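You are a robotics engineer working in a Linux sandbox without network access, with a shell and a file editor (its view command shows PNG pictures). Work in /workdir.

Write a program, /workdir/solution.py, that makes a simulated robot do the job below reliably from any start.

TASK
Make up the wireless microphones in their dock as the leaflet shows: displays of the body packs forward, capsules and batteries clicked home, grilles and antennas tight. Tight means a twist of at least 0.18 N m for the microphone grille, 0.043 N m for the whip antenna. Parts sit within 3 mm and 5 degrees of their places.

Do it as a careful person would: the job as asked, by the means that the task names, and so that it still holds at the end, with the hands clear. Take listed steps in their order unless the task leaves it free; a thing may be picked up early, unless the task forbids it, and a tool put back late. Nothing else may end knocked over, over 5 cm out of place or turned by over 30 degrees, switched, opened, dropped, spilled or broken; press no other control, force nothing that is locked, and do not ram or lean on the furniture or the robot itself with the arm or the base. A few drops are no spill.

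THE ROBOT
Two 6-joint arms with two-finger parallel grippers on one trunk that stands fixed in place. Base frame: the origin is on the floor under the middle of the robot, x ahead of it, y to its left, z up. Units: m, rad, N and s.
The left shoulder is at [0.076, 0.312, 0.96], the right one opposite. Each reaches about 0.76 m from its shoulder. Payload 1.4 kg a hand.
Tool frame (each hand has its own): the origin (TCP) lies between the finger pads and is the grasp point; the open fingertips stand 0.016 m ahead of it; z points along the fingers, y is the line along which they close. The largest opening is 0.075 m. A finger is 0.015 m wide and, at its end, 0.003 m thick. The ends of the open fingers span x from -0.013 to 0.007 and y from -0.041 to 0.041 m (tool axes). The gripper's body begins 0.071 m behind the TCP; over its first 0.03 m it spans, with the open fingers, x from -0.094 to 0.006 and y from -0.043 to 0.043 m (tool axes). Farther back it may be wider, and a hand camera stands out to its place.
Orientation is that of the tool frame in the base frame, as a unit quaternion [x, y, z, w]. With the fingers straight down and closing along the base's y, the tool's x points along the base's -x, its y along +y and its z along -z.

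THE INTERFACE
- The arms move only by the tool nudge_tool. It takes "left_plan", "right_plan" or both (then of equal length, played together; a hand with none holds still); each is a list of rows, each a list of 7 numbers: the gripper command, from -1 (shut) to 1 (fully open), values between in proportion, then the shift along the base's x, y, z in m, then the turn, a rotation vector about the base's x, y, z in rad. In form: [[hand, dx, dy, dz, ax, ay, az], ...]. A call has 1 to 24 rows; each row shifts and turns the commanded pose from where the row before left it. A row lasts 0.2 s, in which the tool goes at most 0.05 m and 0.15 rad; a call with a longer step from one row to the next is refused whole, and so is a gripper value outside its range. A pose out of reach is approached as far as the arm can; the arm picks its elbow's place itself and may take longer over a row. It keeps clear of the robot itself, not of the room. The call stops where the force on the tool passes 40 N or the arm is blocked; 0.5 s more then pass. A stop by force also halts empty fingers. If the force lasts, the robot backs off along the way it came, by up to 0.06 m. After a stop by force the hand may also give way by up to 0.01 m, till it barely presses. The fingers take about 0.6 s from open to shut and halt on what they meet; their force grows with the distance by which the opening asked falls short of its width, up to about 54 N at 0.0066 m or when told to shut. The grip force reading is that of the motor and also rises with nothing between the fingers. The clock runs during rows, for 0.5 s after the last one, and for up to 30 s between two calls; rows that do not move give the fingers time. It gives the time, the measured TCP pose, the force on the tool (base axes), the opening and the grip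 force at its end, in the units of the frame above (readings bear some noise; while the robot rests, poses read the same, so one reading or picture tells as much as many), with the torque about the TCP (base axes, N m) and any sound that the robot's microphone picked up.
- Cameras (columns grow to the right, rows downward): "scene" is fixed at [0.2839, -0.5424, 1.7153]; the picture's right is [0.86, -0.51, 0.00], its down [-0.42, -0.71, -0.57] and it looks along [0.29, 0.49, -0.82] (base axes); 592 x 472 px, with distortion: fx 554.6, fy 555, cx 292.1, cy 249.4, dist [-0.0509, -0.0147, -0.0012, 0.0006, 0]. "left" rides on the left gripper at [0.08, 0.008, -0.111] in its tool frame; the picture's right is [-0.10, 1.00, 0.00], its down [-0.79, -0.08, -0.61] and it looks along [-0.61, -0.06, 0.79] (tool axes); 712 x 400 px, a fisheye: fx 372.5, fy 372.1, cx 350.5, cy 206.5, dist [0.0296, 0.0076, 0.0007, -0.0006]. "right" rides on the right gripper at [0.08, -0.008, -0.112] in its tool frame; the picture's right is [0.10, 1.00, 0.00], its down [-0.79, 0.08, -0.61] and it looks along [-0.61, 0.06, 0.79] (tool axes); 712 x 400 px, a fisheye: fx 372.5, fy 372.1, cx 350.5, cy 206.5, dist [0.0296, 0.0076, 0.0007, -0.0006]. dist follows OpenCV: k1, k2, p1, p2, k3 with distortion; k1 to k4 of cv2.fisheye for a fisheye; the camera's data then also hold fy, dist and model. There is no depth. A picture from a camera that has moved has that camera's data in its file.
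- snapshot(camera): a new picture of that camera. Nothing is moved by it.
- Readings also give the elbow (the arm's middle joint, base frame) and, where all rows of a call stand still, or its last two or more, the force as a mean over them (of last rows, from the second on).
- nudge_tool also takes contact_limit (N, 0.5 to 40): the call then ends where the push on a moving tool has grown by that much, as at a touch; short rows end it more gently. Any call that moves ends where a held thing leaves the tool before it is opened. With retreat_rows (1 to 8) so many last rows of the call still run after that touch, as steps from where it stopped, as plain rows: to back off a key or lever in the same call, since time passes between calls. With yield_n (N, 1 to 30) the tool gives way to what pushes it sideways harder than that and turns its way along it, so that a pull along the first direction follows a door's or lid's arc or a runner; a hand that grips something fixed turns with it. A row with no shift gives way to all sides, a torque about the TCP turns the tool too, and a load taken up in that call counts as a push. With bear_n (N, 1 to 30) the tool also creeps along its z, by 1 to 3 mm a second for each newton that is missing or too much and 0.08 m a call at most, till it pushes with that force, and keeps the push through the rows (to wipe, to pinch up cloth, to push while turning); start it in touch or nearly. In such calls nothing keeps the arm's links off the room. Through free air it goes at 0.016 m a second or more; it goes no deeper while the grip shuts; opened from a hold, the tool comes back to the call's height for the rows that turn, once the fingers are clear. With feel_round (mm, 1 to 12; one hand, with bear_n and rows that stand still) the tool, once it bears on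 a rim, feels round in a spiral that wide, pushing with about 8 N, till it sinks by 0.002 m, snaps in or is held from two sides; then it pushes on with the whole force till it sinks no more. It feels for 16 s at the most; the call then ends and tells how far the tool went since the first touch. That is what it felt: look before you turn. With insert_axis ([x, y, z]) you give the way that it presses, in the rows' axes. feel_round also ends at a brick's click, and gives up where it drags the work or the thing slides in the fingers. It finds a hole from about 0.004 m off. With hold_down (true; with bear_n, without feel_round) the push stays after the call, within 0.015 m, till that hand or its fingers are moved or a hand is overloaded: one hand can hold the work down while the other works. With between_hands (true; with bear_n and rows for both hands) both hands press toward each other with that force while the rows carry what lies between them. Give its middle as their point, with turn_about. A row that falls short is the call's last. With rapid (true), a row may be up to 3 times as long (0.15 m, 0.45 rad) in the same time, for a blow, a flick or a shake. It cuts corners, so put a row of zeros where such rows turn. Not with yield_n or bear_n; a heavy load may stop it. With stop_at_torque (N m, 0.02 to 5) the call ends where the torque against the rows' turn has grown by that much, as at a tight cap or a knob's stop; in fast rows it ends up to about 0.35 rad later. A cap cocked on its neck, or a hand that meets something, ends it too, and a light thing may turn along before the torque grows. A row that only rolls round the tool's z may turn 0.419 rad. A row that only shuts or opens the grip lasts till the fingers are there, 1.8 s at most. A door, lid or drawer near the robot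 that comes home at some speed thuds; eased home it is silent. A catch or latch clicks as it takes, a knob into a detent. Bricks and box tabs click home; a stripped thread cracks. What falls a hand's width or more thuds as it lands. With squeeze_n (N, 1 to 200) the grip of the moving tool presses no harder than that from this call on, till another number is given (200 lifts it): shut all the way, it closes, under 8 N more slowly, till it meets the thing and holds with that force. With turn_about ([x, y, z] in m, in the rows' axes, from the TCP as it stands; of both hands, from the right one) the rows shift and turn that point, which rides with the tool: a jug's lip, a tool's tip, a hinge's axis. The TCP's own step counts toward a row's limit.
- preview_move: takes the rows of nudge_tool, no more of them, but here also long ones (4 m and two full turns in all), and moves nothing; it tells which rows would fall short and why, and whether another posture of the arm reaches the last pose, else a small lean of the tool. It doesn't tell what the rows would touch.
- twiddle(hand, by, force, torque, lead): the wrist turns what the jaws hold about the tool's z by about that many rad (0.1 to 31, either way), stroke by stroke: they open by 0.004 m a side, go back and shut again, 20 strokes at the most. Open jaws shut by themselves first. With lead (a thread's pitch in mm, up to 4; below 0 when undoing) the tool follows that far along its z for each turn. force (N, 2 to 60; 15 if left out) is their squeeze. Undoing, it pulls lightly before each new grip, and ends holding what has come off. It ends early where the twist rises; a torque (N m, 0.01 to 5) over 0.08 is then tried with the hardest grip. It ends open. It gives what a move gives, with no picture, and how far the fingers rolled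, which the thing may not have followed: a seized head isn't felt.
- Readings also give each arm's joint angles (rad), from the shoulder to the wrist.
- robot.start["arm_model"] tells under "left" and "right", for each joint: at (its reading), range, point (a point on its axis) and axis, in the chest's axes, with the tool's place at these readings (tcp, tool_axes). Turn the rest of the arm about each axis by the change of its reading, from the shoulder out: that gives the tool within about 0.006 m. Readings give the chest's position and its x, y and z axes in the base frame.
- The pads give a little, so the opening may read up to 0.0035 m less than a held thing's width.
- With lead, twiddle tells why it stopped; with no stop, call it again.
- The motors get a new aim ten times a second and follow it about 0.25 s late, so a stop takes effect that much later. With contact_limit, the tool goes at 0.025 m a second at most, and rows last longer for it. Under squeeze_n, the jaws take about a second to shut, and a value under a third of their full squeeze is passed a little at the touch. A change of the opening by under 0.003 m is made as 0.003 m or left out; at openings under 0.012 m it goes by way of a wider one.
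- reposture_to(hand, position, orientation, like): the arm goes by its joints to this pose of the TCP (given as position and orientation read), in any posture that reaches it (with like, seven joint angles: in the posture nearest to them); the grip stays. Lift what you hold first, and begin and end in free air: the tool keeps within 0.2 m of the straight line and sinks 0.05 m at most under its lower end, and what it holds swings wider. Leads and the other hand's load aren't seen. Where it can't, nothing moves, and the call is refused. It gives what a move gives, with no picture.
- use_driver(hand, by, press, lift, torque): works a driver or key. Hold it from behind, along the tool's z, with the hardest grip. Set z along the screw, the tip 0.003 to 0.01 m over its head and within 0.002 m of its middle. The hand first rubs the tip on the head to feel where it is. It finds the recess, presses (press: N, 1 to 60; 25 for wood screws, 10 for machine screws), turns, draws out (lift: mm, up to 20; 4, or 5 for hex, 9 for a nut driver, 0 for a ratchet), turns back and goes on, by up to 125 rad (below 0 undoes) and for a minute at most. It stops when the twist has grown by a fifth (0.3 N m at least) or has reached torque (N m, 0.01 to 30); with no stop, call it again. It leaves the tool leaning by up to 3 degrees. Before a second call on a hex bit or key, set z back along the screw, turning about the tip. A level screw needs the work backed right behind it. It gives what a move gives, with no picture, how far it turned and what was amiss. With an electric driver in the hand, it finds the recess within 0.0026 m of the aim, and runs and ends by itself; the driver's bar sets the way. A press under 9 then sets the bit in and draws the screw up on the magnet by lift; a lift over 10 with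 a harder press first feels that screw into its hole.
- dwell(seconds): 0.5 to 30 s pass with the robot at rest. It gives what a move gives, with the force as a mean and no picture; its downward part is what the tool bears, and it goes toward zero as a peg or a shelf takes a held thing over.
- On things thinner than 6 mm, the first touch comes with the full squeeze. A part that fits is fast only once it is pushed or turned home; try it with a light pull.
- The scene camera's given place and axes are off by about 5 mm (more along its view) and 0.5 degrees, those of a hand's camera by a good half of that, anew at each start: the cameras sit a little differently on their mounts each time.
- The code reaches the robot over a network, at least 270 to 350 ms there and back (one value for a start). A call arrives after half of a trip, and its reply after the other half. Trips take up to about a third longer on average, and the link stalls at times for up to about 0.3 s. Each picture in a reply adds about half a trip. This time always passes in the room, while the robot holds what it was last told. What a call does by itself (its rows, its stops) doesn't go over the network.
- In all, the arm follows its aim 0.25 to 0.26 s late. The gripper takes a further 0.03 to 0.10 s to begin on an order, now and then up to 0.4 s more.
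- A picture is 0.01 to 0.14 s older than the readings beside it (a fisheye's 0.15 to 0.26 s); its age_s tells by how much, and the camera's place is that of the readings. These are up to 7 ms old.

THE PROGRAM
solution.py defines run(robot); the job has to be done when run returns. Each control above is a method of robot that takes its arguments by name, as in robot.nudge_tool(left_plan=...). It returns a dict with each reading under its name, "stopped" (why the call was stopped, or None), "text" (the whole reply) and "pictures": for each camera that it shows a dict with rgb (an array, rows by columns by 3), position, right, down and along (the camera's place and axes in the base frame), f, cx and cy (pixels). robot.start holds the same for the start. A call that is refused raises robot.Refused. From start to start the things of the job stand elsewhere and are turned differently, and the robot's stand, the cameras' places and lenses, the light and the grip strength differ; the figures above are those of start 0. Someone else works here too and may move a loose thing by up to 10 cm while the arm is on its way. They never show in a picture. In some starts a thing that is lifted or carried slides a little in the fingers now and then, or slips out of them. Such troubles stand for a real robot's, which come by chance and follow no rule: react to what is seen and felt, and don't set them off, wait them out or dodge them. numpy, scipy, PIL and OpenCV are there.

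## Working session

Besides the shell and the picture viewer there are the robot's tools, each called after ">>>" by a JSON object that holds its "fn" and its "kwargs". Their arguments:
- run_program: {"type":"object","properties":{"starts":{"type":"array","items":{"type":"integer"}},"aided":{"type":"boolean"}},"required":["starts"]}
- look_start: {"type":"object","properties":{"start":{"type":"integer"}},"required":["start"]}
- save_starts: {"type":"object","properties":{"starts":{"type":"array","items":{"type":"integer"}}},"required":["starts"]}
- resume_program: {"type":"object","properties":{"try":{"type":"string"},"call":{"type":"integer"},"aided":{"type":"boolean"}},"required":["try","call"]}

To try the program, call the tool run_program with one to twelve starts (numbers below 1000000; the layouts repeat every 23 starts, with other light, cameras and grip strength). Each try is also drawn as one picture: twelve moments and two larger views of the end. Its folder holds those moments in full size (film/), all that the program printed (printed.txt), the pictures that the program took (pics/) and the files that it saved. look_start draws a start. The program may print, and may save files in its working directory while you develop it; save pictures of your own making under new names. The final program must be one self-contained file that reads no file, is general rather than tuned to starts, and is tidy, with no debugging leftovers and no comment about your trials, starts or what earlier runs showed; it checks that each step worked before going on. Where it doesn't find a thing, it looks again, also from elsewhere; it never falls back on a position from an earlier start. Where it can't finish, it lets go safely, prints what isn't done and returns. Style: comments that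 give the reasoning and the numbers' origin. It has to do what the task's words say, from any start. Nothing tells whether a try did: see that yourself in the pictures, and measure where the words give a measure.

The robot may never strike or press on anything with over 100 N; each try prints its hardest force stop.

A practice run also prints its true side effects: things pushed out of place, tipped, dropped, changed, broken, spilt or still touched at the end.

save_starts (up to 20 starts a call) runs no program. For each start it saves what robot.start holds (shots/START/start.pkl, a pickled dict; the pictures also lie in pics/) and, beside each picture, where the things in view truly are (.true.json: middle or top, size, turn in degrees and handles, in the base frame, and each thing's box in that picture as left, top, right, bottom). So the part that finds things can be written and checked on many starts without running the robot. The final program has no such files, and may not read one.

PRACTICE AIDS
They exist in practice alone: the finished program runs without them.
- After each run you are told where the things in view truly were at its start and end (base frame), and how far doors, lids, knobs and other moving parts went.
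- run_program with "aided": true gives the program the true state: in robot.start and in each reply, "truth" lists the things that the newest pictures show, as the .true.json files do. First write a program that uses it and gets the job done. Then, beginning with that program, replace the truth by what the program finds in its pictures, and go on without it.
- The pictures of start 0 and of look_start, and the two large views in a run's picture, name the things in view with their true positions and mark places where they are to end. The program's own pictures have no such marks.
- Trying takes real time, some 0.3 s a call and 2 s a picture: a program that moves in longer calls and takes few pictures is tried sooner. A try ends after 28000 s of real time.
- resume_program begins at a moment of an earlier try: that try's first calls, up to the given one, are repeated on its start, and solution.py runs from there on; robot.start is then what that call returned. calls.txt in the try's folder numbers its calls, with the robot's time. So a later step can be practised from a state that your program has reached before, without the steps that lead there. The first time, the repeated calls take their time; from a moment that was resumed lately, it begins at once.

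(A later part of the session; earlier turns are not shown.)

```bash
cd /workdir; cat src/e_world.py
```

```text
# ----------------------------------------------------------------------------
# How much room a posture leaves, and ways between postures
# ----------------------------------------------------------------------------
FAR = 0.03  # more room than this is not told apart


def nearest(points, thick, bodies):
    """For each set of a stack of points, with their thicknesses, the least distance to some (shape, pose)."""
    distance = np.full(points.shape[:2], FAR)
    for shape, at in bodies:
        middle, half = place(at, shape.centre), np.abs(at[:3, :3]) @ shape.size / 2
        near = np.abs(points[..., 2] - middle[2]) < half[2] + thick + FAR
        for axis in (0, 1):
            near &= np.abs(points[..., axis] - middle[axis]) < half[axis] + thick + FAR
        if near.any():
            apart = shape.distance(place(inverse(at), points[near])) - thick[np.nonzero(near)[1]]
            distance[near] = np.minimum(distance[near], apart)
    return distance.min(1)


class World(Sight):
    @contextmanager
    def supposing(self, poses):
        """Reckon for a while as if these things had other poses or, for None, were away. Nothing done to things meanwhile lasts."""
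        things, states = self.things, [dict(vars(thing)) for thing in self.things]
        self.things = [thing for thing in things if poses.get(thing, True) is not None]
        for thing in set(self.things) & set(poses):
            thing.move_to(poses[thing])
        try:
            yield
        finally:
            self.things = things
            for thing, state in zip(things, states):
                vars(thing).update(state)

    def skin(self, arm, frames, opening, loaded=False):
        """Points of an arm at each posture of a stack, and their thicknesses. With `loaded`, of what it holds too."""
        opening = np.broadcast_to(opening, len(frames[0]))[:, None, None] / 2 * np.array([0, 1, 0])
        held = [place(inverse(arm.T) @ t.T, t.shape.skin) for t in self.things if loaded and t.rides_on(arm)]
        hand = np.concatenate([FINGER_SKINS[0] - opening, FINGER_SKINS[1] + opening,
                               np.vstack([PALM_SKIN] + held) + 0 * opening], 1)
        centres, radii = arm.balls(frames)
        # Far from the TCP the skin's points lie wider apart and the pose is less sure.
        thick = np.clip(0.06 * np.linalg.norm(hand[0], axis=1) - 0.001, 0, 0.005)
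        return np.concatenate([place(frames[-1], hand), centres], 1), np.r_[thick, radii]

    def self_room(self, arm, q, opening, partner, true_skin=None):
        """The least distance between an arm and the rest of the robot; `partner` is the other's posture and opening.

        The robot also keeps clear of itself by its own readings; previews show it to want about 5 mm.
        """
        rooms = []
        for as_read, known in ((False, true_skin), (True, None)):
            points, thick = known or self.skin(arm, arm.frames(q, as_read), opening)
            thick, theirs = thick + as_read * (0.005 + arm.reserve), arm.partner.frames(partner[0], as_read)
            centres, radii = arm.partner.balls(theirs)
            sparse = np.r_[:len(thick) - len(radii):4, -len(radii):0]
            apart = (cdist(centres, points[:, sparse].reshape(-1, 3)) - radii[:, None]).min(0).reshape(len(q), -1)
            rooms += [(apart - thick[sparse]).min(1), nearest(points, thick, arm.partner.bodies(theirs[-1], partner[1])),
                      nearest(points[:, :-4], thick[:-4], [(TRUNK, np.eye(4))])]  # the upper arm stands on it
        return np.min(rooms, 0)

    def room(self, arm, q, opening, loaded=False, instead=None, low=False, partner=None):
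        """The least distance between arm and surroundings at each posture of a stack.

        `instead` maps things to the poses that they will have by then, or to None. With `low`, nearness
        to the table counts less: fingertips that brush it do no harm.
        """
        instead, partner = instead or {}, partner or (arm.partner.q, arm.partner.width)
        points, thick = self.skin(arm, arm.frames(q), opening, loaded)
        poses = [(t.shape, instead.get(t, t.T)) for t in self.things if not t.rides_on(arm)]
        height = (points[..., 2] - TABLE_Z - thick).min(1)
        return np.min([(height - 0.7 * MM) * 3 if low else height, self.self_room(arm, q, opening, partner, (points, thick)),
                       nearest(points, thick, [body for body in poses if body[1] is not None])], 0)

    def ways_out(self, arm, q):
        """Straight moves of the tool from a posture that don't take it nearer to anything, the roomiest first."""
        T, ways = arm.tool(q), []
        here = self.room(arm, q[None], arm.width, loaded=True)[0]
        back, inward = -T[:3, 2], unit((BASE[arm.side] - T[:3, 3]) * [1, 1, 0])
        for direction in (UP, back, inward, back + UP, inward + UP, np.cross(UP, inward), np.cross(inward, UP)):
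            for length in (0.05, 0.1):
                path = arm.line(shift(length * unit(direction)) @ T, T)
                if joint_room(path).min() > 0.02:
                    room = self.room(arm, path, arm.width, loaded=True)
                    if room.min() > min(here - 0.002, 0.01):
                        ways.append((room[-1] + room.min() - 0.03 * length, list(path)))
        return [path for _, path in sorted(ways, key=lambda way: -way[0])]

    def link(self, arm, ends, margin, attempts):
        """Waypoints from one posture to another that keep a margin from everything, or None."""
        at_ends = self.room(arm, ends, arm.width, loaded=True)

        def clear(a, b):
            path = a + np.linspace(0, 1, int(np.abs(b - a).max() / 0.025) + 2)[:, None] * (b - a)
            # Near its ends a path can't be asked for more room than they have.
            away = np.abs(path[:, None] - ends).max(2)
            wanted = np.minimum(margin, (at_ends - 0.002 + 0.08 * away).min(1))
            return all(np.all(self.room(arm, path[k::4], arm.width, loaded=True) >= wanted[k::4])
                       for k in (2, 0, 1, 3) if len(path) > k)

        def raised(q, lift, scatter):
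            """Shoulder back and wrist up: the hand rises and comes nearer."""
            q = q + lift * np.array([0, -1.0, 0.35, 0, 0, 0]) + scatter * self.rng.normal(size=6)
            return np.clip(q, JOINT_LOW + 0.15, JOINT_HIGH - 0.15)

        if clear(*ends):
            return [ends[1]]
        for attempt in range(attempts):
            lift, scatter = (0.12 * (attempt + 1), 0) if attempt < 6 else (self.rng.uniform(0.05, 0.9), 0.008 * attempt)
            for vias in ([raised(ends.mean(0), lift, scatter)], [raised(q, lift, scatter) for q in ends]):
                stops = [ends[0], *vias, ends[1]]
                if all(clear(a, b) for a, b in zip(stops, stops[1:])):
                    return stops[1:]
        return None

    def route(self, arm, goal):
        """Waypoints in joint space from where the arm is to a goal, or None. Tight ends are left in a straight line."""
        start = arm.goal
        direct = self.link(arm, np.array([start, goal]), 0.025, 6)
        if direct:
            return direct
        outs, ins = ([[q] + path for path in self.ways_out(arm, q)[:2] + [[]]] for q in (start, goal))
        for margin, attempts in ((0.025, 6), (0.02, 30), (0.008, 30)):
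            for out, back in product(outs, ins):
                middle = self.link(arm, np.array([out[-1], back[-1]]), margin, attempts)
                if middle:
                    return out[1:] + middle + back[-2::-1]
        return None

    def distances(self):
        """How far each cell of the table is from each thing."""
        return {t: t.shape.distance(place(inverse(t.T), CELLS + 0.008 * UP)) for t in self.things}

    def blind_spot(self):
        """The middle of the widest patch of table that the present search has not accounted for, or None."""
        unknown = ~self.searched & (reach_to(CELLS) < 0.75) & inside(CELLS[self.bare][:, :2], CELLS[..., :2], 0.01)
        unknown &= np.min(list(self.distances().values()), 0) > 0.015
        width = cv2.distanceTransform(unknown.astype(np.uint8), cv2.DIST_L2, 5)
        spot = CELLS.reshape(-1, 3)[np.argmax(np.minimum(width, 3) - reach_to(CELLS))]
        self.searched |= np.linalg.norm(CELLS - spot, axis=-1) < 0.06
        return spot if unknown.any() else None

    def places(self, thing):
        """Poses in which a thing could be put down: the roomiest spot in each tile of the table, turned all ways."""
        shape, apart = thing.shape, self.distances()
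        table = (self.bare | (apart.pop(thing) < 0.015)).astype(np.uint8)
        free = np.min([(cv2.distanceTransform(table, cv2.DIST_L2, 5) - 1) * CELL, *apart.values()], 0)
        worth = np.where((reach_to(CELLS) < 0.62) & (CELLS[..., 0] > 0.24) & (np.abs(CELLS[..., 1]) < 0.6), free, 0)
        # A fallen part may have to be turned round as it lies before a hand can stand it up.
        as_fallen = [rest for rest in FALLS.get(shape, []) if shape not in ROUND and rest[2, :3] @ thing.T[2, :3] > 0.7]
        tipping = TIPPING.get(shape, []) * int(thing.T[2, 2] < (0.9 if shape is GRILLE else -0.3))
        rests, poses = RESTS.get(shape, [UPRIGHT]) + as_fallen + tipping, []
        for _ in range(24):
            spot = CELLS.reshape(-1, 3)[np.argmax(np.minimum(worth, shape.radius + 0.03) - 0.01 * np.abs(CELLS[..., 1]))]
            worth[np.linalg.norm(CELLS - spot, axis=-1) < 0.1] = 0
            for rest in rests:
                headings = np.arange(0, 1 if shape in ROUND and rest is UPRIGHT else 360, 20) * DEG
                turned = resting(shape, rest, spot, headings)
                column, row = np.rint((place(turned, shape.skin) - CELLS[0, 0]) / CELL).astype(int).T[:2]
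                poses += list(turned[free[row, column].min(0) > 0.012])
        return poses

    def viewpoints(self, arm, points, cost, busy=()):
        """Postures from which the arm's camera sees all the points, the cheapest first.

        `cost` rates (azimuth of the camera from the points, its elevation, its distance); `busy` lists
        postures that the other arm is going to take meanwhile.
        """
        azimuth, elevation, distance, aside, roll = (a.ravel() for a in np.meshgrid(
            np.arange(0, 360, 15) * DEG, np.array([5, 20, 35, 50, 65, 80]) * DEG, (0.13, 0.16, 0.2, 0.25, 0.31, 0.4),
            np.array([-25, 0, 25]) * DEG, np.array([-80, -40, 0, 40, 80]) * DEG))
        # The fingers fill the picture's lower half, so the points are put 14 degrees above its middle.
        cameras = (shift(np.mean(points, 0)) @ leaning(azimuth + np.pi, np.pi / 2 - elevation) @ shift(0, 0, -distance)
                   @ rot_z(np.pi / 2 + roll) @ rot_y(aside) @ rot_x(-14 * DEG))
        q = arm.joints(cameras @ inverse(arm.camera.local))
        total = cost(azimuth, elevation, distance) + strain(q) + 0.5 * np.abs(aside)
        order = np.argsort(total)[:min(np.isfinite(total).sum(), 600)]
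        centres, radii = arm.partner.balls()
        others = arm.partner.bodies() + [(t.shape, t.T) for t in self.things]
        batches = [order[k:k + 30] for k in range(0, len(order), 30)]
        # First those from which a strip on either side of the points shows as well.
        for strip, batch in product((0.015, 0), batches):
            for theirs in (arm.partner.q, *busy):
                batch = batch[self.room(arm, q[batch], arm.width, partner=(theirs, WIDEST)) > 0.02] if len(batch) else batch
            for k in batch:
                view, across = View(arm.lens, cameras[k]), strip * unit(np.cross(UP, points[0] - cameras[k, :3, 3]))
                spots = np.vstack([points - across, points, points + across])
                pixels, away = view.project(spots), np.linalg.norm(spots - view.eye, axis=1)
                depth = render(view.eye, unit(spots - view.eye), others + arm.bodies(cameras[k] @ inverse(arm.camera.local)))[0]
                sight = view.eye + np.linspace(0, 1, 30)[:, None, None] * (points - view.eye)
                if (view.shows(pixels, 25).all() and (depth > away - 0.035).all()
                        and (np.linalg.norm(sight[:, :, None] - centres, axis=-1) > radii).all()):
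                    yield q[k]
```

```bash
cd /workdir; python3 - <<'E'
import glob,re
from PIL import Image,ImageDraw
fs=sorted(glob.glob('runs/064_start225/pics/*.png'),key=lambda f:int(f.split('/')[-1].split('_')[0]))
print([f.split('/')[-1][:-4] for f in fs[:175]])
sc=[f for f in fs if 'scene' in f][:20]
W=Image.new('RGB',(5*400,4*319))
for i,f in enumerate(sc):
    im=Image.open(f).resize((400,319));ImageDraw.Draw(im).text((4,4),f.split('/')[-1],fill='red');W.paste(im,(i%5*400,i//5*319))
W.save('/tmp/s225.png')
E
cat src/i_job.py
```

```text
['000_scene', '000_left', '000_right', '001_scene', '007_scene', '013_left', '017_left', '021_left', '025_left', '034_right', '038_right', '042_right', '046_right', '052_left', '057_left', '062_left', '072_left', '078_left', '082_right', '083_left', '086_right', '087_left', '090_right', '091_left', '100_left', '105_right', '106_left', '109_right', '110_left', '121_left', '123_right', '124_left', '128_right', '129_left', '138_left', '141_right', '142_left', '154_right', '155_left', '159_left', '165_scene', '168_left', '172_left', '176_left', '180_left', '187_left', '191_left', '201_left', '206_left', '209_left', '217_left', '222_left', '226_right', '227_left', '231_right', '232_left', '236_right', '237_left', '247_right', '248_left', '252_left', '258_scene', '261_right', '266_right', '272_right', '275_scene', '280_right', '283_right', '291_left', '294_scene', '297_right', '299_right', '301_right', '304_right', '307_right', '313_scene', '316_right', '318_right', '321_right', '329_right', '332_right', '337_scene', '340_left', '343_left', '346_left', '354_right', '357_scene', '360_right', '363_right', '366_right', '369_right', '372_right', '378_scene', '381_right', '386_right', '388_right', '396_right', '399_right', '404_scene', '407_left',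 '410_left', '417_right', '423_left', '428_left', '433_scene', '436_right', '439_right', '441_right', '444_right', '447_right', '452_scene', '455_right', '457_right', '459_right', '466_right', '469_right', '475_scene', '478_left', '483_left', '490_right', '496_left', '499_scene', '502_right', '505_right', '508_right', '513_right', '516_right', '521_scene', '524_right', '526_right', '531_right', '538_right', '541_right', '547_scene', '550_left', '553_left', '558_right', '563_left', '566_scene', '569_right', '572_right', '575_right', '578_right', '581_right', '586_scene', '589_right', '591_right', '594_right', '601_right', '604_right', '609_scene', '614_left', '619_left', '624_right', '627_right', '630_scene', '633_right', '636_right', '638_right', '643_right', '646_right', '651_scene', '654_right', '657_right', '660_right', '667_right', '670_right', '675_scene', '680_left', '683_left', '688_right', '691_scene', '694_right', '696_right', '701_right']


# ----------------------------------------------------------------------------
# The job
# ----------------------------------------------------------------------------
TURN = 2 * np.pi
THREAD = 3 * TURN
# The squeezes for running a part down and for tightening it, and the twist that has to be read: what the task
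# asks for, and as much again as such a reading is unsure.
SCREWS = {GRILLE: (10, FULL_SQUEEZE, 0.18 + 0.08), ANTENNA: (6, 30, 0.043 + 0.04)}
ATTEMPTS = 8
PATIENCE = 9000  # seconds after which no new attempt is begun; the job takes about a third of that


class Job(Mover):
    def __init__(self, robot):
        super().__init__(World(robot))
        world = self.world
        self.dock = Seat(world, 'the', DOCK, None)
        channels = ('CH1', 'CH2', 'CH3', 'CH4')
        # The seats in the leaflet's order. Their places are measured from parts that sit home.
        handles = [Seat(world, name, HANDLE, self.dock, (*xy, 10)) for name, xy in zip(channels, SOCKETS)]
        packs = [Seat(world, name, shape, self.dock, (x, y + 0.5, 10))
                 for name, shape, (x, y) in zip(channels[2:], PACKS, POCKETS)]

        def pair(shapes, below, at):
            return [Seat(world, seat.name[:3], shape, seat, at) for shape, seat in zip(shapes, below)]

        self.seats = ([self.dock] + handles + pair(RINGS, handles, (0, 0, 135))
                      + pair([CAPSULE] * 2, handles, (0, 0, 155.5)) + pair([GRILLE] * 2, handles, (0, 0, 147))
                      + packs + pair([ANTENNA] * 2, packs, (22, 0, 82.5)) + pair([BATTERY] * 2, packs, (-9, 0, 33.6)))
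        self.missing = set()  # what a whole search has not found

    def loose(self, seat):
        return [thing for thing in self.world.all(seat.shape) if thing.seat is None]

    def outlook(self, seats):
        """The cost of the hardest of these seats if they are filled in turn, with no loose part in the way."""
        world, worst = self.world, 0
        spare = [t for t in world.things if t.seat is None and t.shape in FITS]
        with world.supposing(dict.fromkeys(spare)):
            for seat in seats:
                thing = next((t for t in spare if t.shape is seat.shape and t.seat is None), None)
                if thing and seat.below.part and not seat.part and worst < NO:
                    worst = max(worst, next((cost for goal in seat.stations(thing) if (cost := goal.check().cost.min()) < NO), NO))
                    thing.seat, thing.parent = seat, seat.base
                    thing.move_to(seat.at(0))
                    world.things.append(thing)
        return worst

    def bring_within_reach(self, seat):
        """Slide the dock a little if this seat is out of the hands' reach. It is drawn by an empty pocket, so
        before a pack goes in, all later seats are thought of too."""
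        later = self.seats[self.seats.index(seat):]
        for seats in ([later] if seat.shape in PACKS else []) + [[seat]]:
            if self.outlook(seats) < NO:
                return
            self.clear_hands(put_down=True)
            if self.drag(self.dock.part, partial(self.outlook, seats), DOCK_PULLS):
                break
        if self.outlook([seat]) == NO:
            raise NoWay('no hand reaches its place')

    def take_up(self, seat):
        """Get a loose part into a hand that can seat it. Gives that arm and the part's spin on the seat."""
        for _ in range(6):
            loose = sorted(self.loose(seat), key=lambda t: np.linalg.norm(t.middle - seat.at(0)[:3, 3]))
            if not loose:
                raise Trouble('it is nowhere to be seen')
            self.bring_within_reach(seat)
            if taken := self.fetch(loose, seat):
                return taken
            if not self.make_way(loose, seat):
                break
        for thing in loose:
            thing.grain = np.inf  # perhaps it doesn't lie as it seems to
        raise NoWay('no grasp brings it to its place')

    def mount(self, seat):
        """Bring a loose part to its seat and leave it there. A capsule is clicked home while still held."""
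        arm, spin = self.take_up(seat)
        arm.heard, thing, height = '', arm.load, seat.fit.landing
        try:
            self.insert(arm, seat, spin)
        except Trouble:
            # A part that is stuck in its seat, or has slipped into it, is best left there and looked at.
            aside, above, _ = seat.miss(thing)
            if arm.load and aside < 7 * MM and above < max(seat.fit.entry + (0.015 if self.slipped(arm) else -0.008), seat.fit.release):
                self.relax(arm)
                self.leave_in(arm, seat, spin, height)
            raise
        if seat.shape is CAPSULE:
            seat.clicked = self.clicked(arm) or self.press(arm, arm.T, thing.local[:3, 3], seat.fit.release)
            height = 0
        elif seat.shape is ANTENNA:
            self.park(arm.partner)
            spins = spin @ rot_z(-np.arange(5, 31, 5) * DEG)
            arm.follow(arm.joints(self.tool_for(arm, seat.at(height - MM) @ spins)), speed=0.6, free=False)
            spin = spins[-1]
        self.leave_in(arm, seat, spin, height)

    def screw(self, seat):
        """Run a part down its thread lightly, then turn it hard till the twist that it needs has been read three times.

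        Its pocket holds a pack, but a handle spins freely in its socket. Leant on at the grille, it binds there
        with ten times the force. The hand leans along the dock and bears down, so that this neither tips nor slides.
        """
        light, firm, wanted = SCREWS[seat.shape]
        along = self.dock.part.T[:3, 0] * (seat.shape is GRILLE)
        strokes = Strokes(self, seat.part, along)
        while seat.turned + 2 * (strokes.high - strokes.low) < 0.85 * THREAD:
            strokes.stroke(light, gauged=False)
        friction = np.clip(np.mean([strokes.stroke(light) for _ in range(2)]), 0.04, 0.1)
        start = seat.turned
        while seat.tight < 3 and seat.turned < start + 2.5 * TURN:
            newtons = 7 if seat.turned < 1.25 * THREAD else 9
            force = newtons * (along - 1.15 * UP) if along.any() else None
            try:
                seat.tight += np.sum(strokes.stroke(firm, force=force) - friction > wanted) * (seat.turned > THREAD)
            except Trouble:
                # Only a part that won't turn any more rolls out of so hard a grip.
                seat.tight += strokes.arm.width < strokes.width - 5 * MM and seat.turned > THREAD
                raise
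        strokes.leave()
        seat.take_to_be(0, 1)
        seat.base.jolt(2.5)
        self.confirm(strokes.arm, seat.part)
        if seat.tight < 3:
            raise Trouble('the %s did not come tight' % seat.name)

    def complete(self, seat):
        if seat is self.dock:
            if not self.world.all(DOCK):
                raise Trouble('it is nowhere to be seen')
            self.world.all(DOCK)[0].seat = seat
            return
        if seat.below.part is None and seat.below is not self.dock:
            self.complete(seat.below)
        self.clear_up(seat.base.root)
        self.clear_up(seat.base)
        if seat.part:
            self.inspect(seat.part)  # the last attempt may have knocked it off
        else:
            seat.start_over()
            self.mount(seat)
        if seat.shape in PRESSES:
            # A click between two calls isn't heard. Such a part is known by sitting in its place, however hard it is pressed.
            seat.clicked = seat.clicked or (seat.presses > 1 and seat.sits()) or self.press_with_fingertips(seat)
            if not seat.clicked:
                raise Trouble('the %s did not click' % seat.name)
        elif seat.shape in SCREWS:
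            self.screw(seat)
        elif not seat.sits():
            # No click or twist vouches for this part, and one view may mislead.
            self.inspect(seat.part)
            if not seat.sits():
                seat.part.seat = None
                raise Trouble('the %s does not sit in its place' % seat.name)
        print('   result', np.array(seat.miss(seat.part)) / [MM, MM, DEG], vs_truth(self.world, seat.part))  # DEV

    def clear_hands(self, put_down=False):
        """After trouble: let go of what is only gripped, lift what is held, and bring both arms home."""
        world = self.world
        for turn, arm in product(range(4), world.arms):
            try:
                if arm.grip == -1 and not arm.load:
                    self.relax(arm)
                    arm.open_to(arm.width + RELEASE_GAP + 1.5 * MM)
                if turn < 1 + bool(arm.load):
                    continue
                if arm.load and (put_down or not arm.parked):
                    self.check_load(arm)
                    if world.room(arm, arm.q[None], arm.width, loaded=True)[0] < 3 * MM:
                        T = arm.T
                        self.creep(arm, lambda height, T=T: shift(0, 0, height) @ T, 0.04, 3)
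                    if put_down:
                        self.set_aside(arm)
                self.park(arm)
            except Trouble as trouble:
                print(trouble)

    def attend_to(self, seat):
        """Make a few attempts at a seat. What has gone astray might stand in the way, so it is sought first."""
        world = self.world
        for arm in world.arms:
            arm.reserve = 0
        self.failures = 0
        while self.failures < ATTEMPTS and world.arms[0].time < PATIENCE:
            print('== %s  t=%.0f' % (seat.name, self.world.robot.t))  # DEV
            try:
                if set(world.lost) - self.missing or not (seat.part or self.loose(seat)):
                    self.take_stock()
                    self.missing = set(world.lost)
                self.complete(seat)
                seat.done = True
                checkpoint(self.world.robot, self)  # DEV
                return
            except Exception as trouble:  # also a reckoning that fails on odd data must not leave a part in mid-air
                print('%s: %s' % (seat.name, trouble))
                isinstance(trouble, Trouble) or print('CRASH', __import__('traceback').format_exc())  # DEV
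                self.failures += 3 if isinstance(trouble, NoWay) else 1
                self.clear_hands(put_down=self.failures % 3 == 2)  # now and then a new grasp is tried
                if not set(world.lost) - self.missing:
                    world.look()
        self.clear_hands(put_down=True)

    def ready_for(self, seat):
        """Nothing goes over a part that isn't in place yet."""
        earlier = self.seats[:self.seats.index(seat)]
        return all(other.done for other in earlier if other is seat.below or (seat.shape is GRILLE and other.below is seat.below))

    def review(self):
        """Look once more at each part that shows. What is gone from its place has to be done again."""
        for seat in self.seats[1:]:
            try:
                if seat.done and seat.part and seat.shape in (GRILLE, ANTENNA, BATTERY):
                    self.inspect(seat.part)
            except Trouble as trouble:
                print(trouble)
            seat.done = seat.done and seat.part is not None

    def work(self):
        for _ in range(2):
            for seat in self.seats:
                if not seat.done and self.ready_for(seat):
                    self.attend_to(seat)
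            self.review()
            if all(seat.done for seat in self.seats):
                break
        self.clear_hands(put_down=True)
        for seat in self.seats:
            if not seat.done:
                print('not done:', seat.name)
```

View /tmp/s225.png

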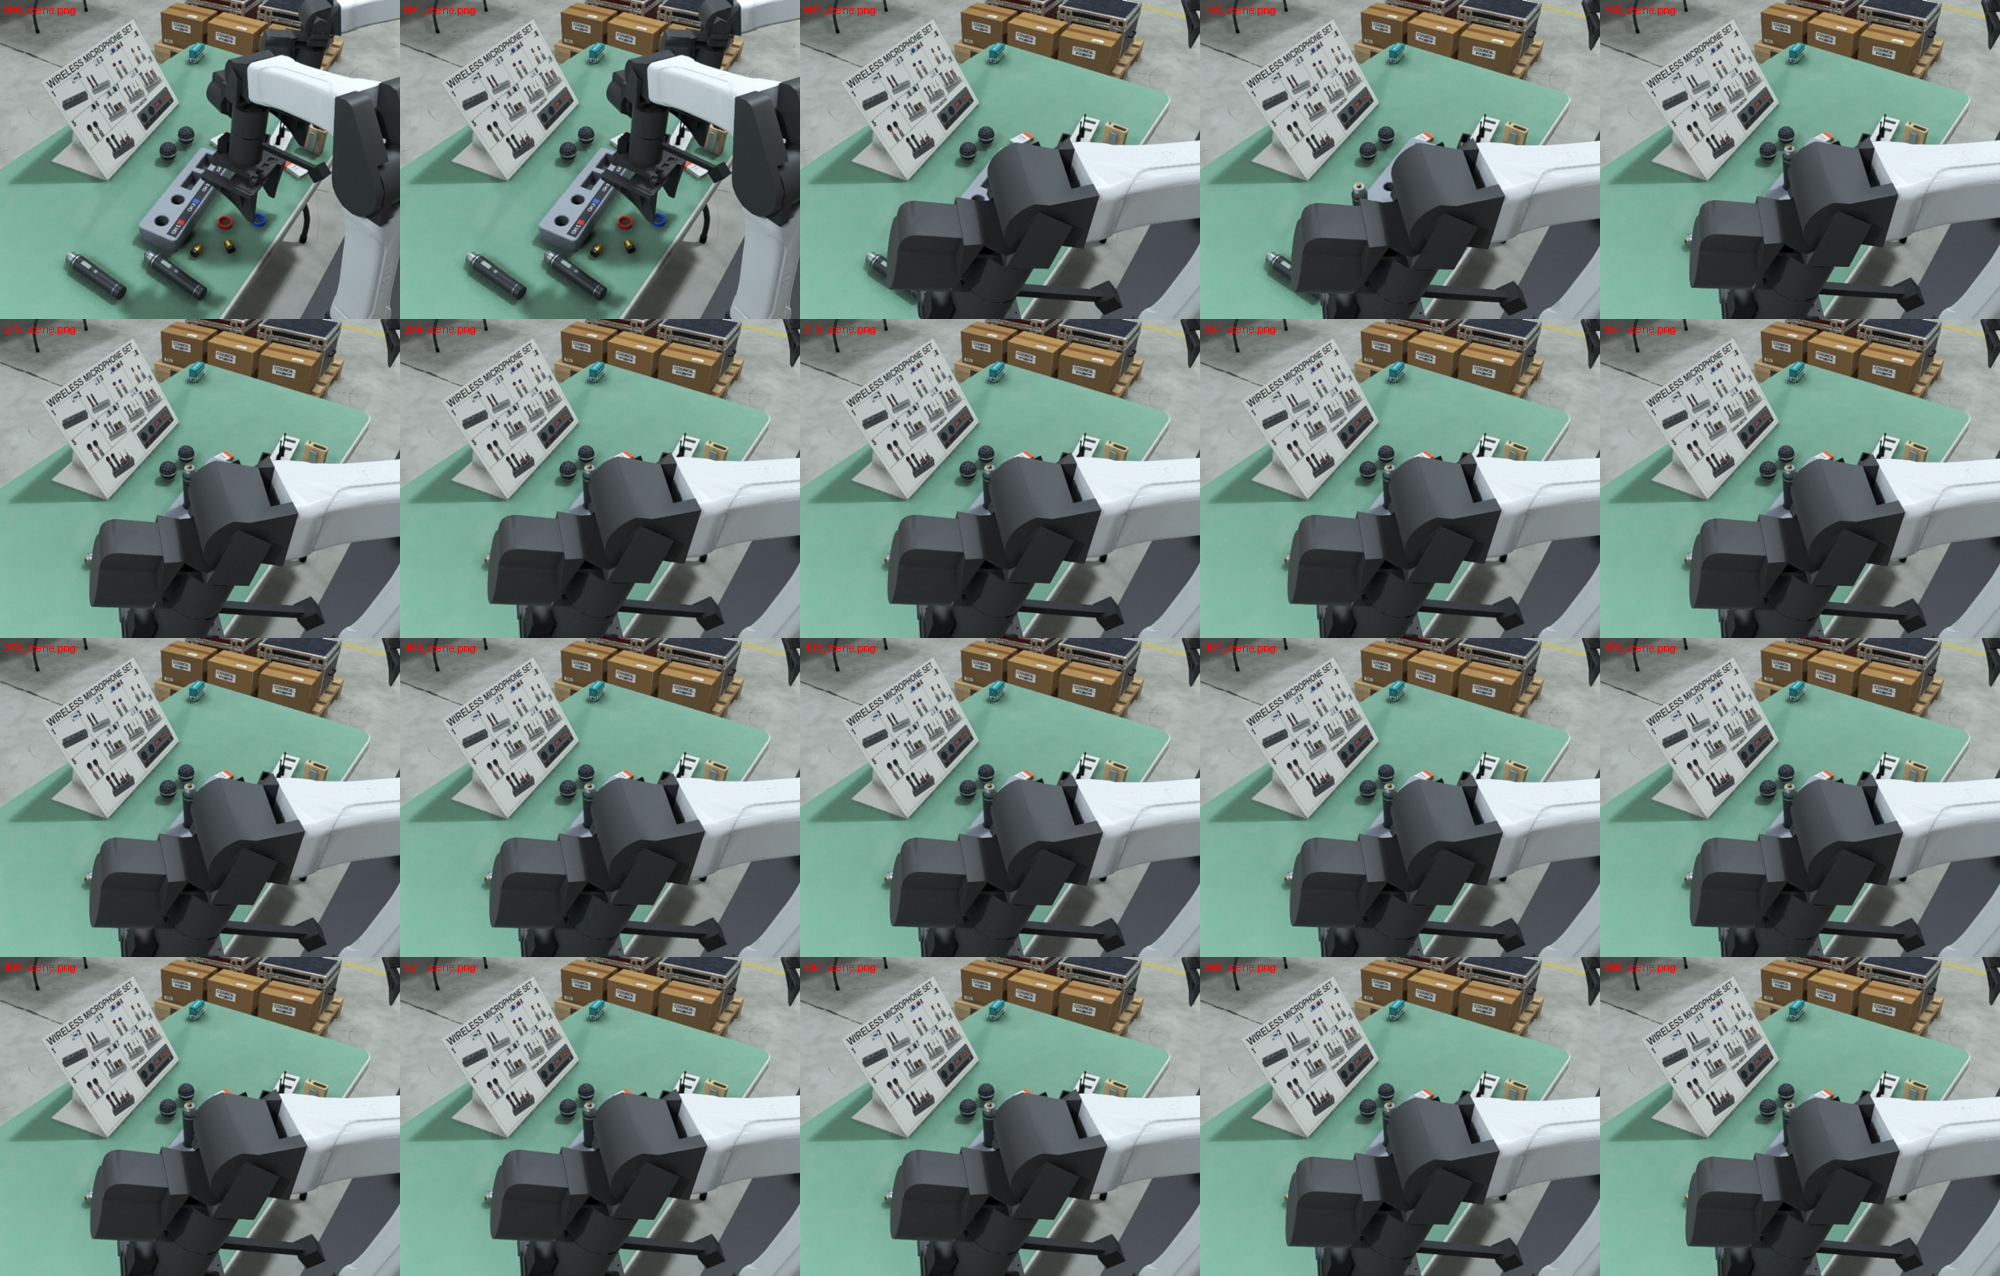

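```bash
cd /workdir; python3 - <<'E'
import glob,re
from PIL import Image,ImageDraw
names=['159_left','168_left','172_left','176_left','180_left','187_left','191_left','201_left','206_left','209_left','217_left','222_left','226_right','227_left','236_right','237_left','247_right','252_left','261_right','266_right']
W=Image.new('RGB',(4*500,5*281))
for i,n in enumerate(names):
    im=Image.open('runs/064_start225/pics/%s.png'%n).resize((500,281));ImageDraw.Draw(im).text((4,4),n,fill='red');W.paste(im,(i%4*500,i//4*281))
W.save('/tmp/h225.png')
E
grep -n "def \|^class " src/g_skills.py src/e_sight.py; sed -n 160,262p runs/064_start225/calls.txt | tr '\n' ';'
```

```text
src/g_skills.py:6:class Fit:
src/g_skills.py:11:    def __init__(self, entry, release, landing, squeeze, aim, play, **station):
src/g_skills.py:31:class Seat:
src/g_skills.py:32:    def __init__(self, world, place_name, shape, below, at=(0, 0, 0)):
src/g_skills.py:39:    def start_over(self):
src/g_skills.py:43:    def part(self):
src/g_skills.py:47:    def base(self):
src/g_skills.py:52:    def at(self, height):
src/g_skills.py:56:    def miss(self, thing):
src/g_skills.py:61:    def holds(self, thing):
src/g_skills.py:66:    def take_to_be(self, height, doubt):
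src/g_skills.py:71:    def sits(self):
src/g_skills.py:75:    def stations(self, thing, grasps=None):
src/g_skills.py:94:class Hands:
src/g_skills.py:95:    def __init__(self, world):
src/g_skills.py:99:    def travel(self, arm, q):
src/g_skills.py:106:    def park(self, arm):
src/g_skills.py:110:    def go_and_view(self, arm, points, cost, busy=()):
src/g_skills.py:122:    def look_down_at(self, point, turn=0, away=0.22):
src/g_skills.py:133:    def tour(self, till_found, scatter=0.0):
src/g_skills.py:147:    def look_from_afar(self):
src/g_skills.py:152:    def take_stock(self):
src/g_skills.py:175:    def call_witness(self, arm, points, top, bottom):
src/g_skills.py:185:        def cost(azimuth, elevation, distance):
src/g_skills.py:192:    def sees(self, arm, thing):
src/g_skills.py:202:    def inspect(self, thing):
src/g_skills.py:211:    def clear_up(self, thing, grain=CLEAR_GRAIN):
src/g_skills.py:228:    def expect(self, arm, thing):
src/g_skills.py:239:    def lose(self, thing):
src/g_skills.py:248:    def confirm(self, arm, thing):
src/g_skills.py:252:    def slipped(self, arm):
src/g_skills.py:255:    def check_load(self, arm):
src/g_skills.py:265:    def approach(self, arm, thing, grasp, width, spare):
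src/g_skills.py:282:    def grip(self, arm, thing, width, squeeze, excess=3 * MM):
src/g_skills.py:288:    def pick(self, arm, thing, start, g):
src/g_skills.py:311:    def creep(self, arm, tool, goal, most):
src/g_skills.py:318:        def height():
src/g_skills.py:336:    def tool_for(self, arm, T):
src/g_skills.py:340:    def held_grasp(self, arm):
src/g_skills.py:343:    def carry_to(self, arm, T):
src/g_skills.py:348:    def unload(self, arm):
src/g_skills.py:353:    def back_off(self, arm):
src/g_skills.py:356:    def withdraw(self, arm, T):
src/g_skills.py:362:    def let_go(self, arm, spare):
src/g_skills.py:368:    def relax(self, arm):
src/g_skills.py:373:    def lower(self, arm, tool):
src/g_skills.py:379:    def leave_on_table(self, arm, T):
src/g_skills.py:387:    def put_down(self, arm, T, drop):
src/g_skills.py:401:    def put_back(self, arm, T):
src/g_skills.py:407:    def set_aside(self, arm, wanted=()):
src/g_skills.py:420:    def lay_down(self, arm):
src/g_skills.py:437:    def plan(self, thing, seat):
src/g_skills.py:451:    def spin_for(self, arm, seat):
src/g_skills.py:457:    def fetch(self, things, seat):
src/e_sight.py:24:def reach_to(points):
src/e_sight.py:29:def telling(view, thing):
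src/e_sight.py:38:def perched(shape, T):
src/e_sight.py:45:class Thing(Frame):
src/e_sight.py:46:    def __init__(self, estimate, shape):
src/e_sight.py:54:    def rest_on(self, parent, local, freedom, pivot=None):
src/e_sight.py:59:    def move_to(self, T):
src/e_sight.py:62:    def shake(self, share):
src/e_sight.py:72:    def jolt(self, share):
src/e_sight.py:78:    def rides_on(self, frame):
src/e_sight.py:82:    def loose(self):
src/e_sight.py:86:    def may_roll(self):
src/e_sight.py:90:    def root(self):
src/e_sight.py:95:    def middle(self):
src/e_sight.py:99:class Sight:
src/e_sight.py:100:    def __init__(self, robot):
src/e_sight.py:111:    def all(self, shape):
src/e_sight.py:114:    def forget(self, thing):
src/e_sight.py:120:    def in_view(self, view, thing):
src/e_sight.py:124:    def look(self, arm=None):
src/e_sight.py:155:    def align(self, canvas, camera, things):
src/e_sight.py:178:    def pin(self, view, camera, thing, pixel, noise):
src/e_sight.py:185:    def register(self, canvas, camera, things):
src/e_sight.py:212:        def rate(tries):
src/e_sight.py:232:    def screens(self, view, frames):
src/e_sight.py:239:    def fit(self, view, camera, frames):
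src/e_sight.py:266:    def chart(self, canvas):
src/e_sight.py:273:    def hide_robot(self, canvas, camera):
src/e_sight.py:282:    def orient(self, canvas, thing, T):
src/e_sight.py:297:    def near(self, thing, point):
src/e_sight.py:300:    def gaps(self, thing, poses):
src/e_sight.py:311:    def propped(self, canvas, thing, T):
src/e_sight.py:329:    def guesses(self, canvas, thing, outline):
src/e_sight.py:333:        def allowed(xy):
src/e_sight.py:360:    def offers(self, canvas, thing, guesses):
src/e_sight.py:371:    def borne(self, thing, T):
src/e_sight.py:378:    def polish(self, canvas, thing, offers):
src/e_sight.py:385:        def attempt(odds, T, parent):
src/e_sight.py:411:    def retrace(self, arm, thing, length, share):
src/e_sight.py:416:        def possible(poses):
src/e_sight.py:419:        def merit(T, length, agreed):
src/e_sight.py:449:    def find(self, canvas, camera, doubted, seen):
src/e_sight.py:502:    def settle(self, view, camera, thing, T, parent):
160 241.7 s nudge_tool;161 242.1 s snapshot;162 243.9 s nudge_tool;163 245.2 s nudge_tool;164 246.6 s nudge_tool;165 247.9 s nudge_tool;166 248.9 s nudge_tool;167 250.0 s nudge_tool;168 251.3 s nudge_tool;169 251.6 s preview_move;170 253.7 s nudge_tool;171 254.0 s snapshot;172 257.5 s nudge_tool;173 257.9 s preview_move;174 260.2 s nudge_tool;175 260.5 s snapshot;176 261.6 s preview_move;177 263.3 s nudge_tool;178 263.7 s snapshot;179 265.6 s nudge_tool;180 266.6 s nudge_tool;181 268.0 s nudge_tool;182 269.0 s nudge_tool;183 271.0 s nudge_tool;184 272.4 s nudge_tool;185 272.8 s snapshot;186 273.7 s preview_move;187 279.3 s nudge_tool;188 279.6 s preview_move;189 281.8 s nudge_tool;190 282.2 s snapshot;191 283.9 s preview_move;192 288.9 s nudge_tool;193 289.3 s snapshot;194 290.4 s snapshot;195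 291.8 s preview_move;196 293.4 s nudge_tool;197 294.6 s nudge_tool;198 294.9 s snapshot;199 295.9 s snapshot;200 298.5 s nudge_tool;201 299.9 s nudge_tool;202 301.1 s nudge_tool;203 301.4 s snapshot;204 302.5 s snapshot;205 305.1 s nudge_tool;206 306.3 s nudge_tool;207 307.6 s nudge_tool;208 308.6 s nudge_tool;209 309.7 s nudge_tool;210 310.7 s nudge_tool;211 311.8 s nudge_tool;212 312.9 s nudge_tool;213 313.2 s snapshot;214 314.2 s snapshot;215 317.1 s nudge_tool;216 317.5 s preview_move;217 319.4 s nudge_tool;218 319.7 s snapshot;219 320.9 s preview_move;220 326.2 s nudge_tool;221 326.6 s preview_move;222 331.6 s nudge_tool;223 331.9 s snapshot;224 332.9 s preview_move;225 338.2 s nudge_tool;226 338.6 s snapshot;227 340.2 s preview_move;228 345.8 s nudge_tool;229 346.2 s preview_move;230 347.6 s nudge_tool;231 347.9 s snapshot;232 349.1 s preview_move;233 354.8 s nudge_tool;234 355.1 s preview_move;235 356.5 s nudge_tool;236 356.8 s snapshot;237 357.9 s preview_move;238 363.1 s nudge_tool;239 363.4 s snapshot;240 364.3 s preview_move;241 369.9 s nudge_tool;242 370.2 s preview_move;243 371.3 s nudge_tool;244 371.6 s snapshot;245 372.7 s preview_move;246 374.6 s nudge_tool;247 374.9 s snapshot;248 376.8 s preview_move;249 382.5 s nudge_tool;250 382.9 s preview_move;251 384.0 s nudge_tool;252 384.4 s preview_move;253 389.2 s nudge_tool;254 389.5 s snapshot;255 390.9 s preview_move;256 395.9 s nudge_tool;257 396.2 s snapshot;258 397.1 s preview_move;259 402.3 s nudge_tool;260 402.7 s snapshot;261 405.1 s nudge_tool;262 405.4 s snapshot;
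```

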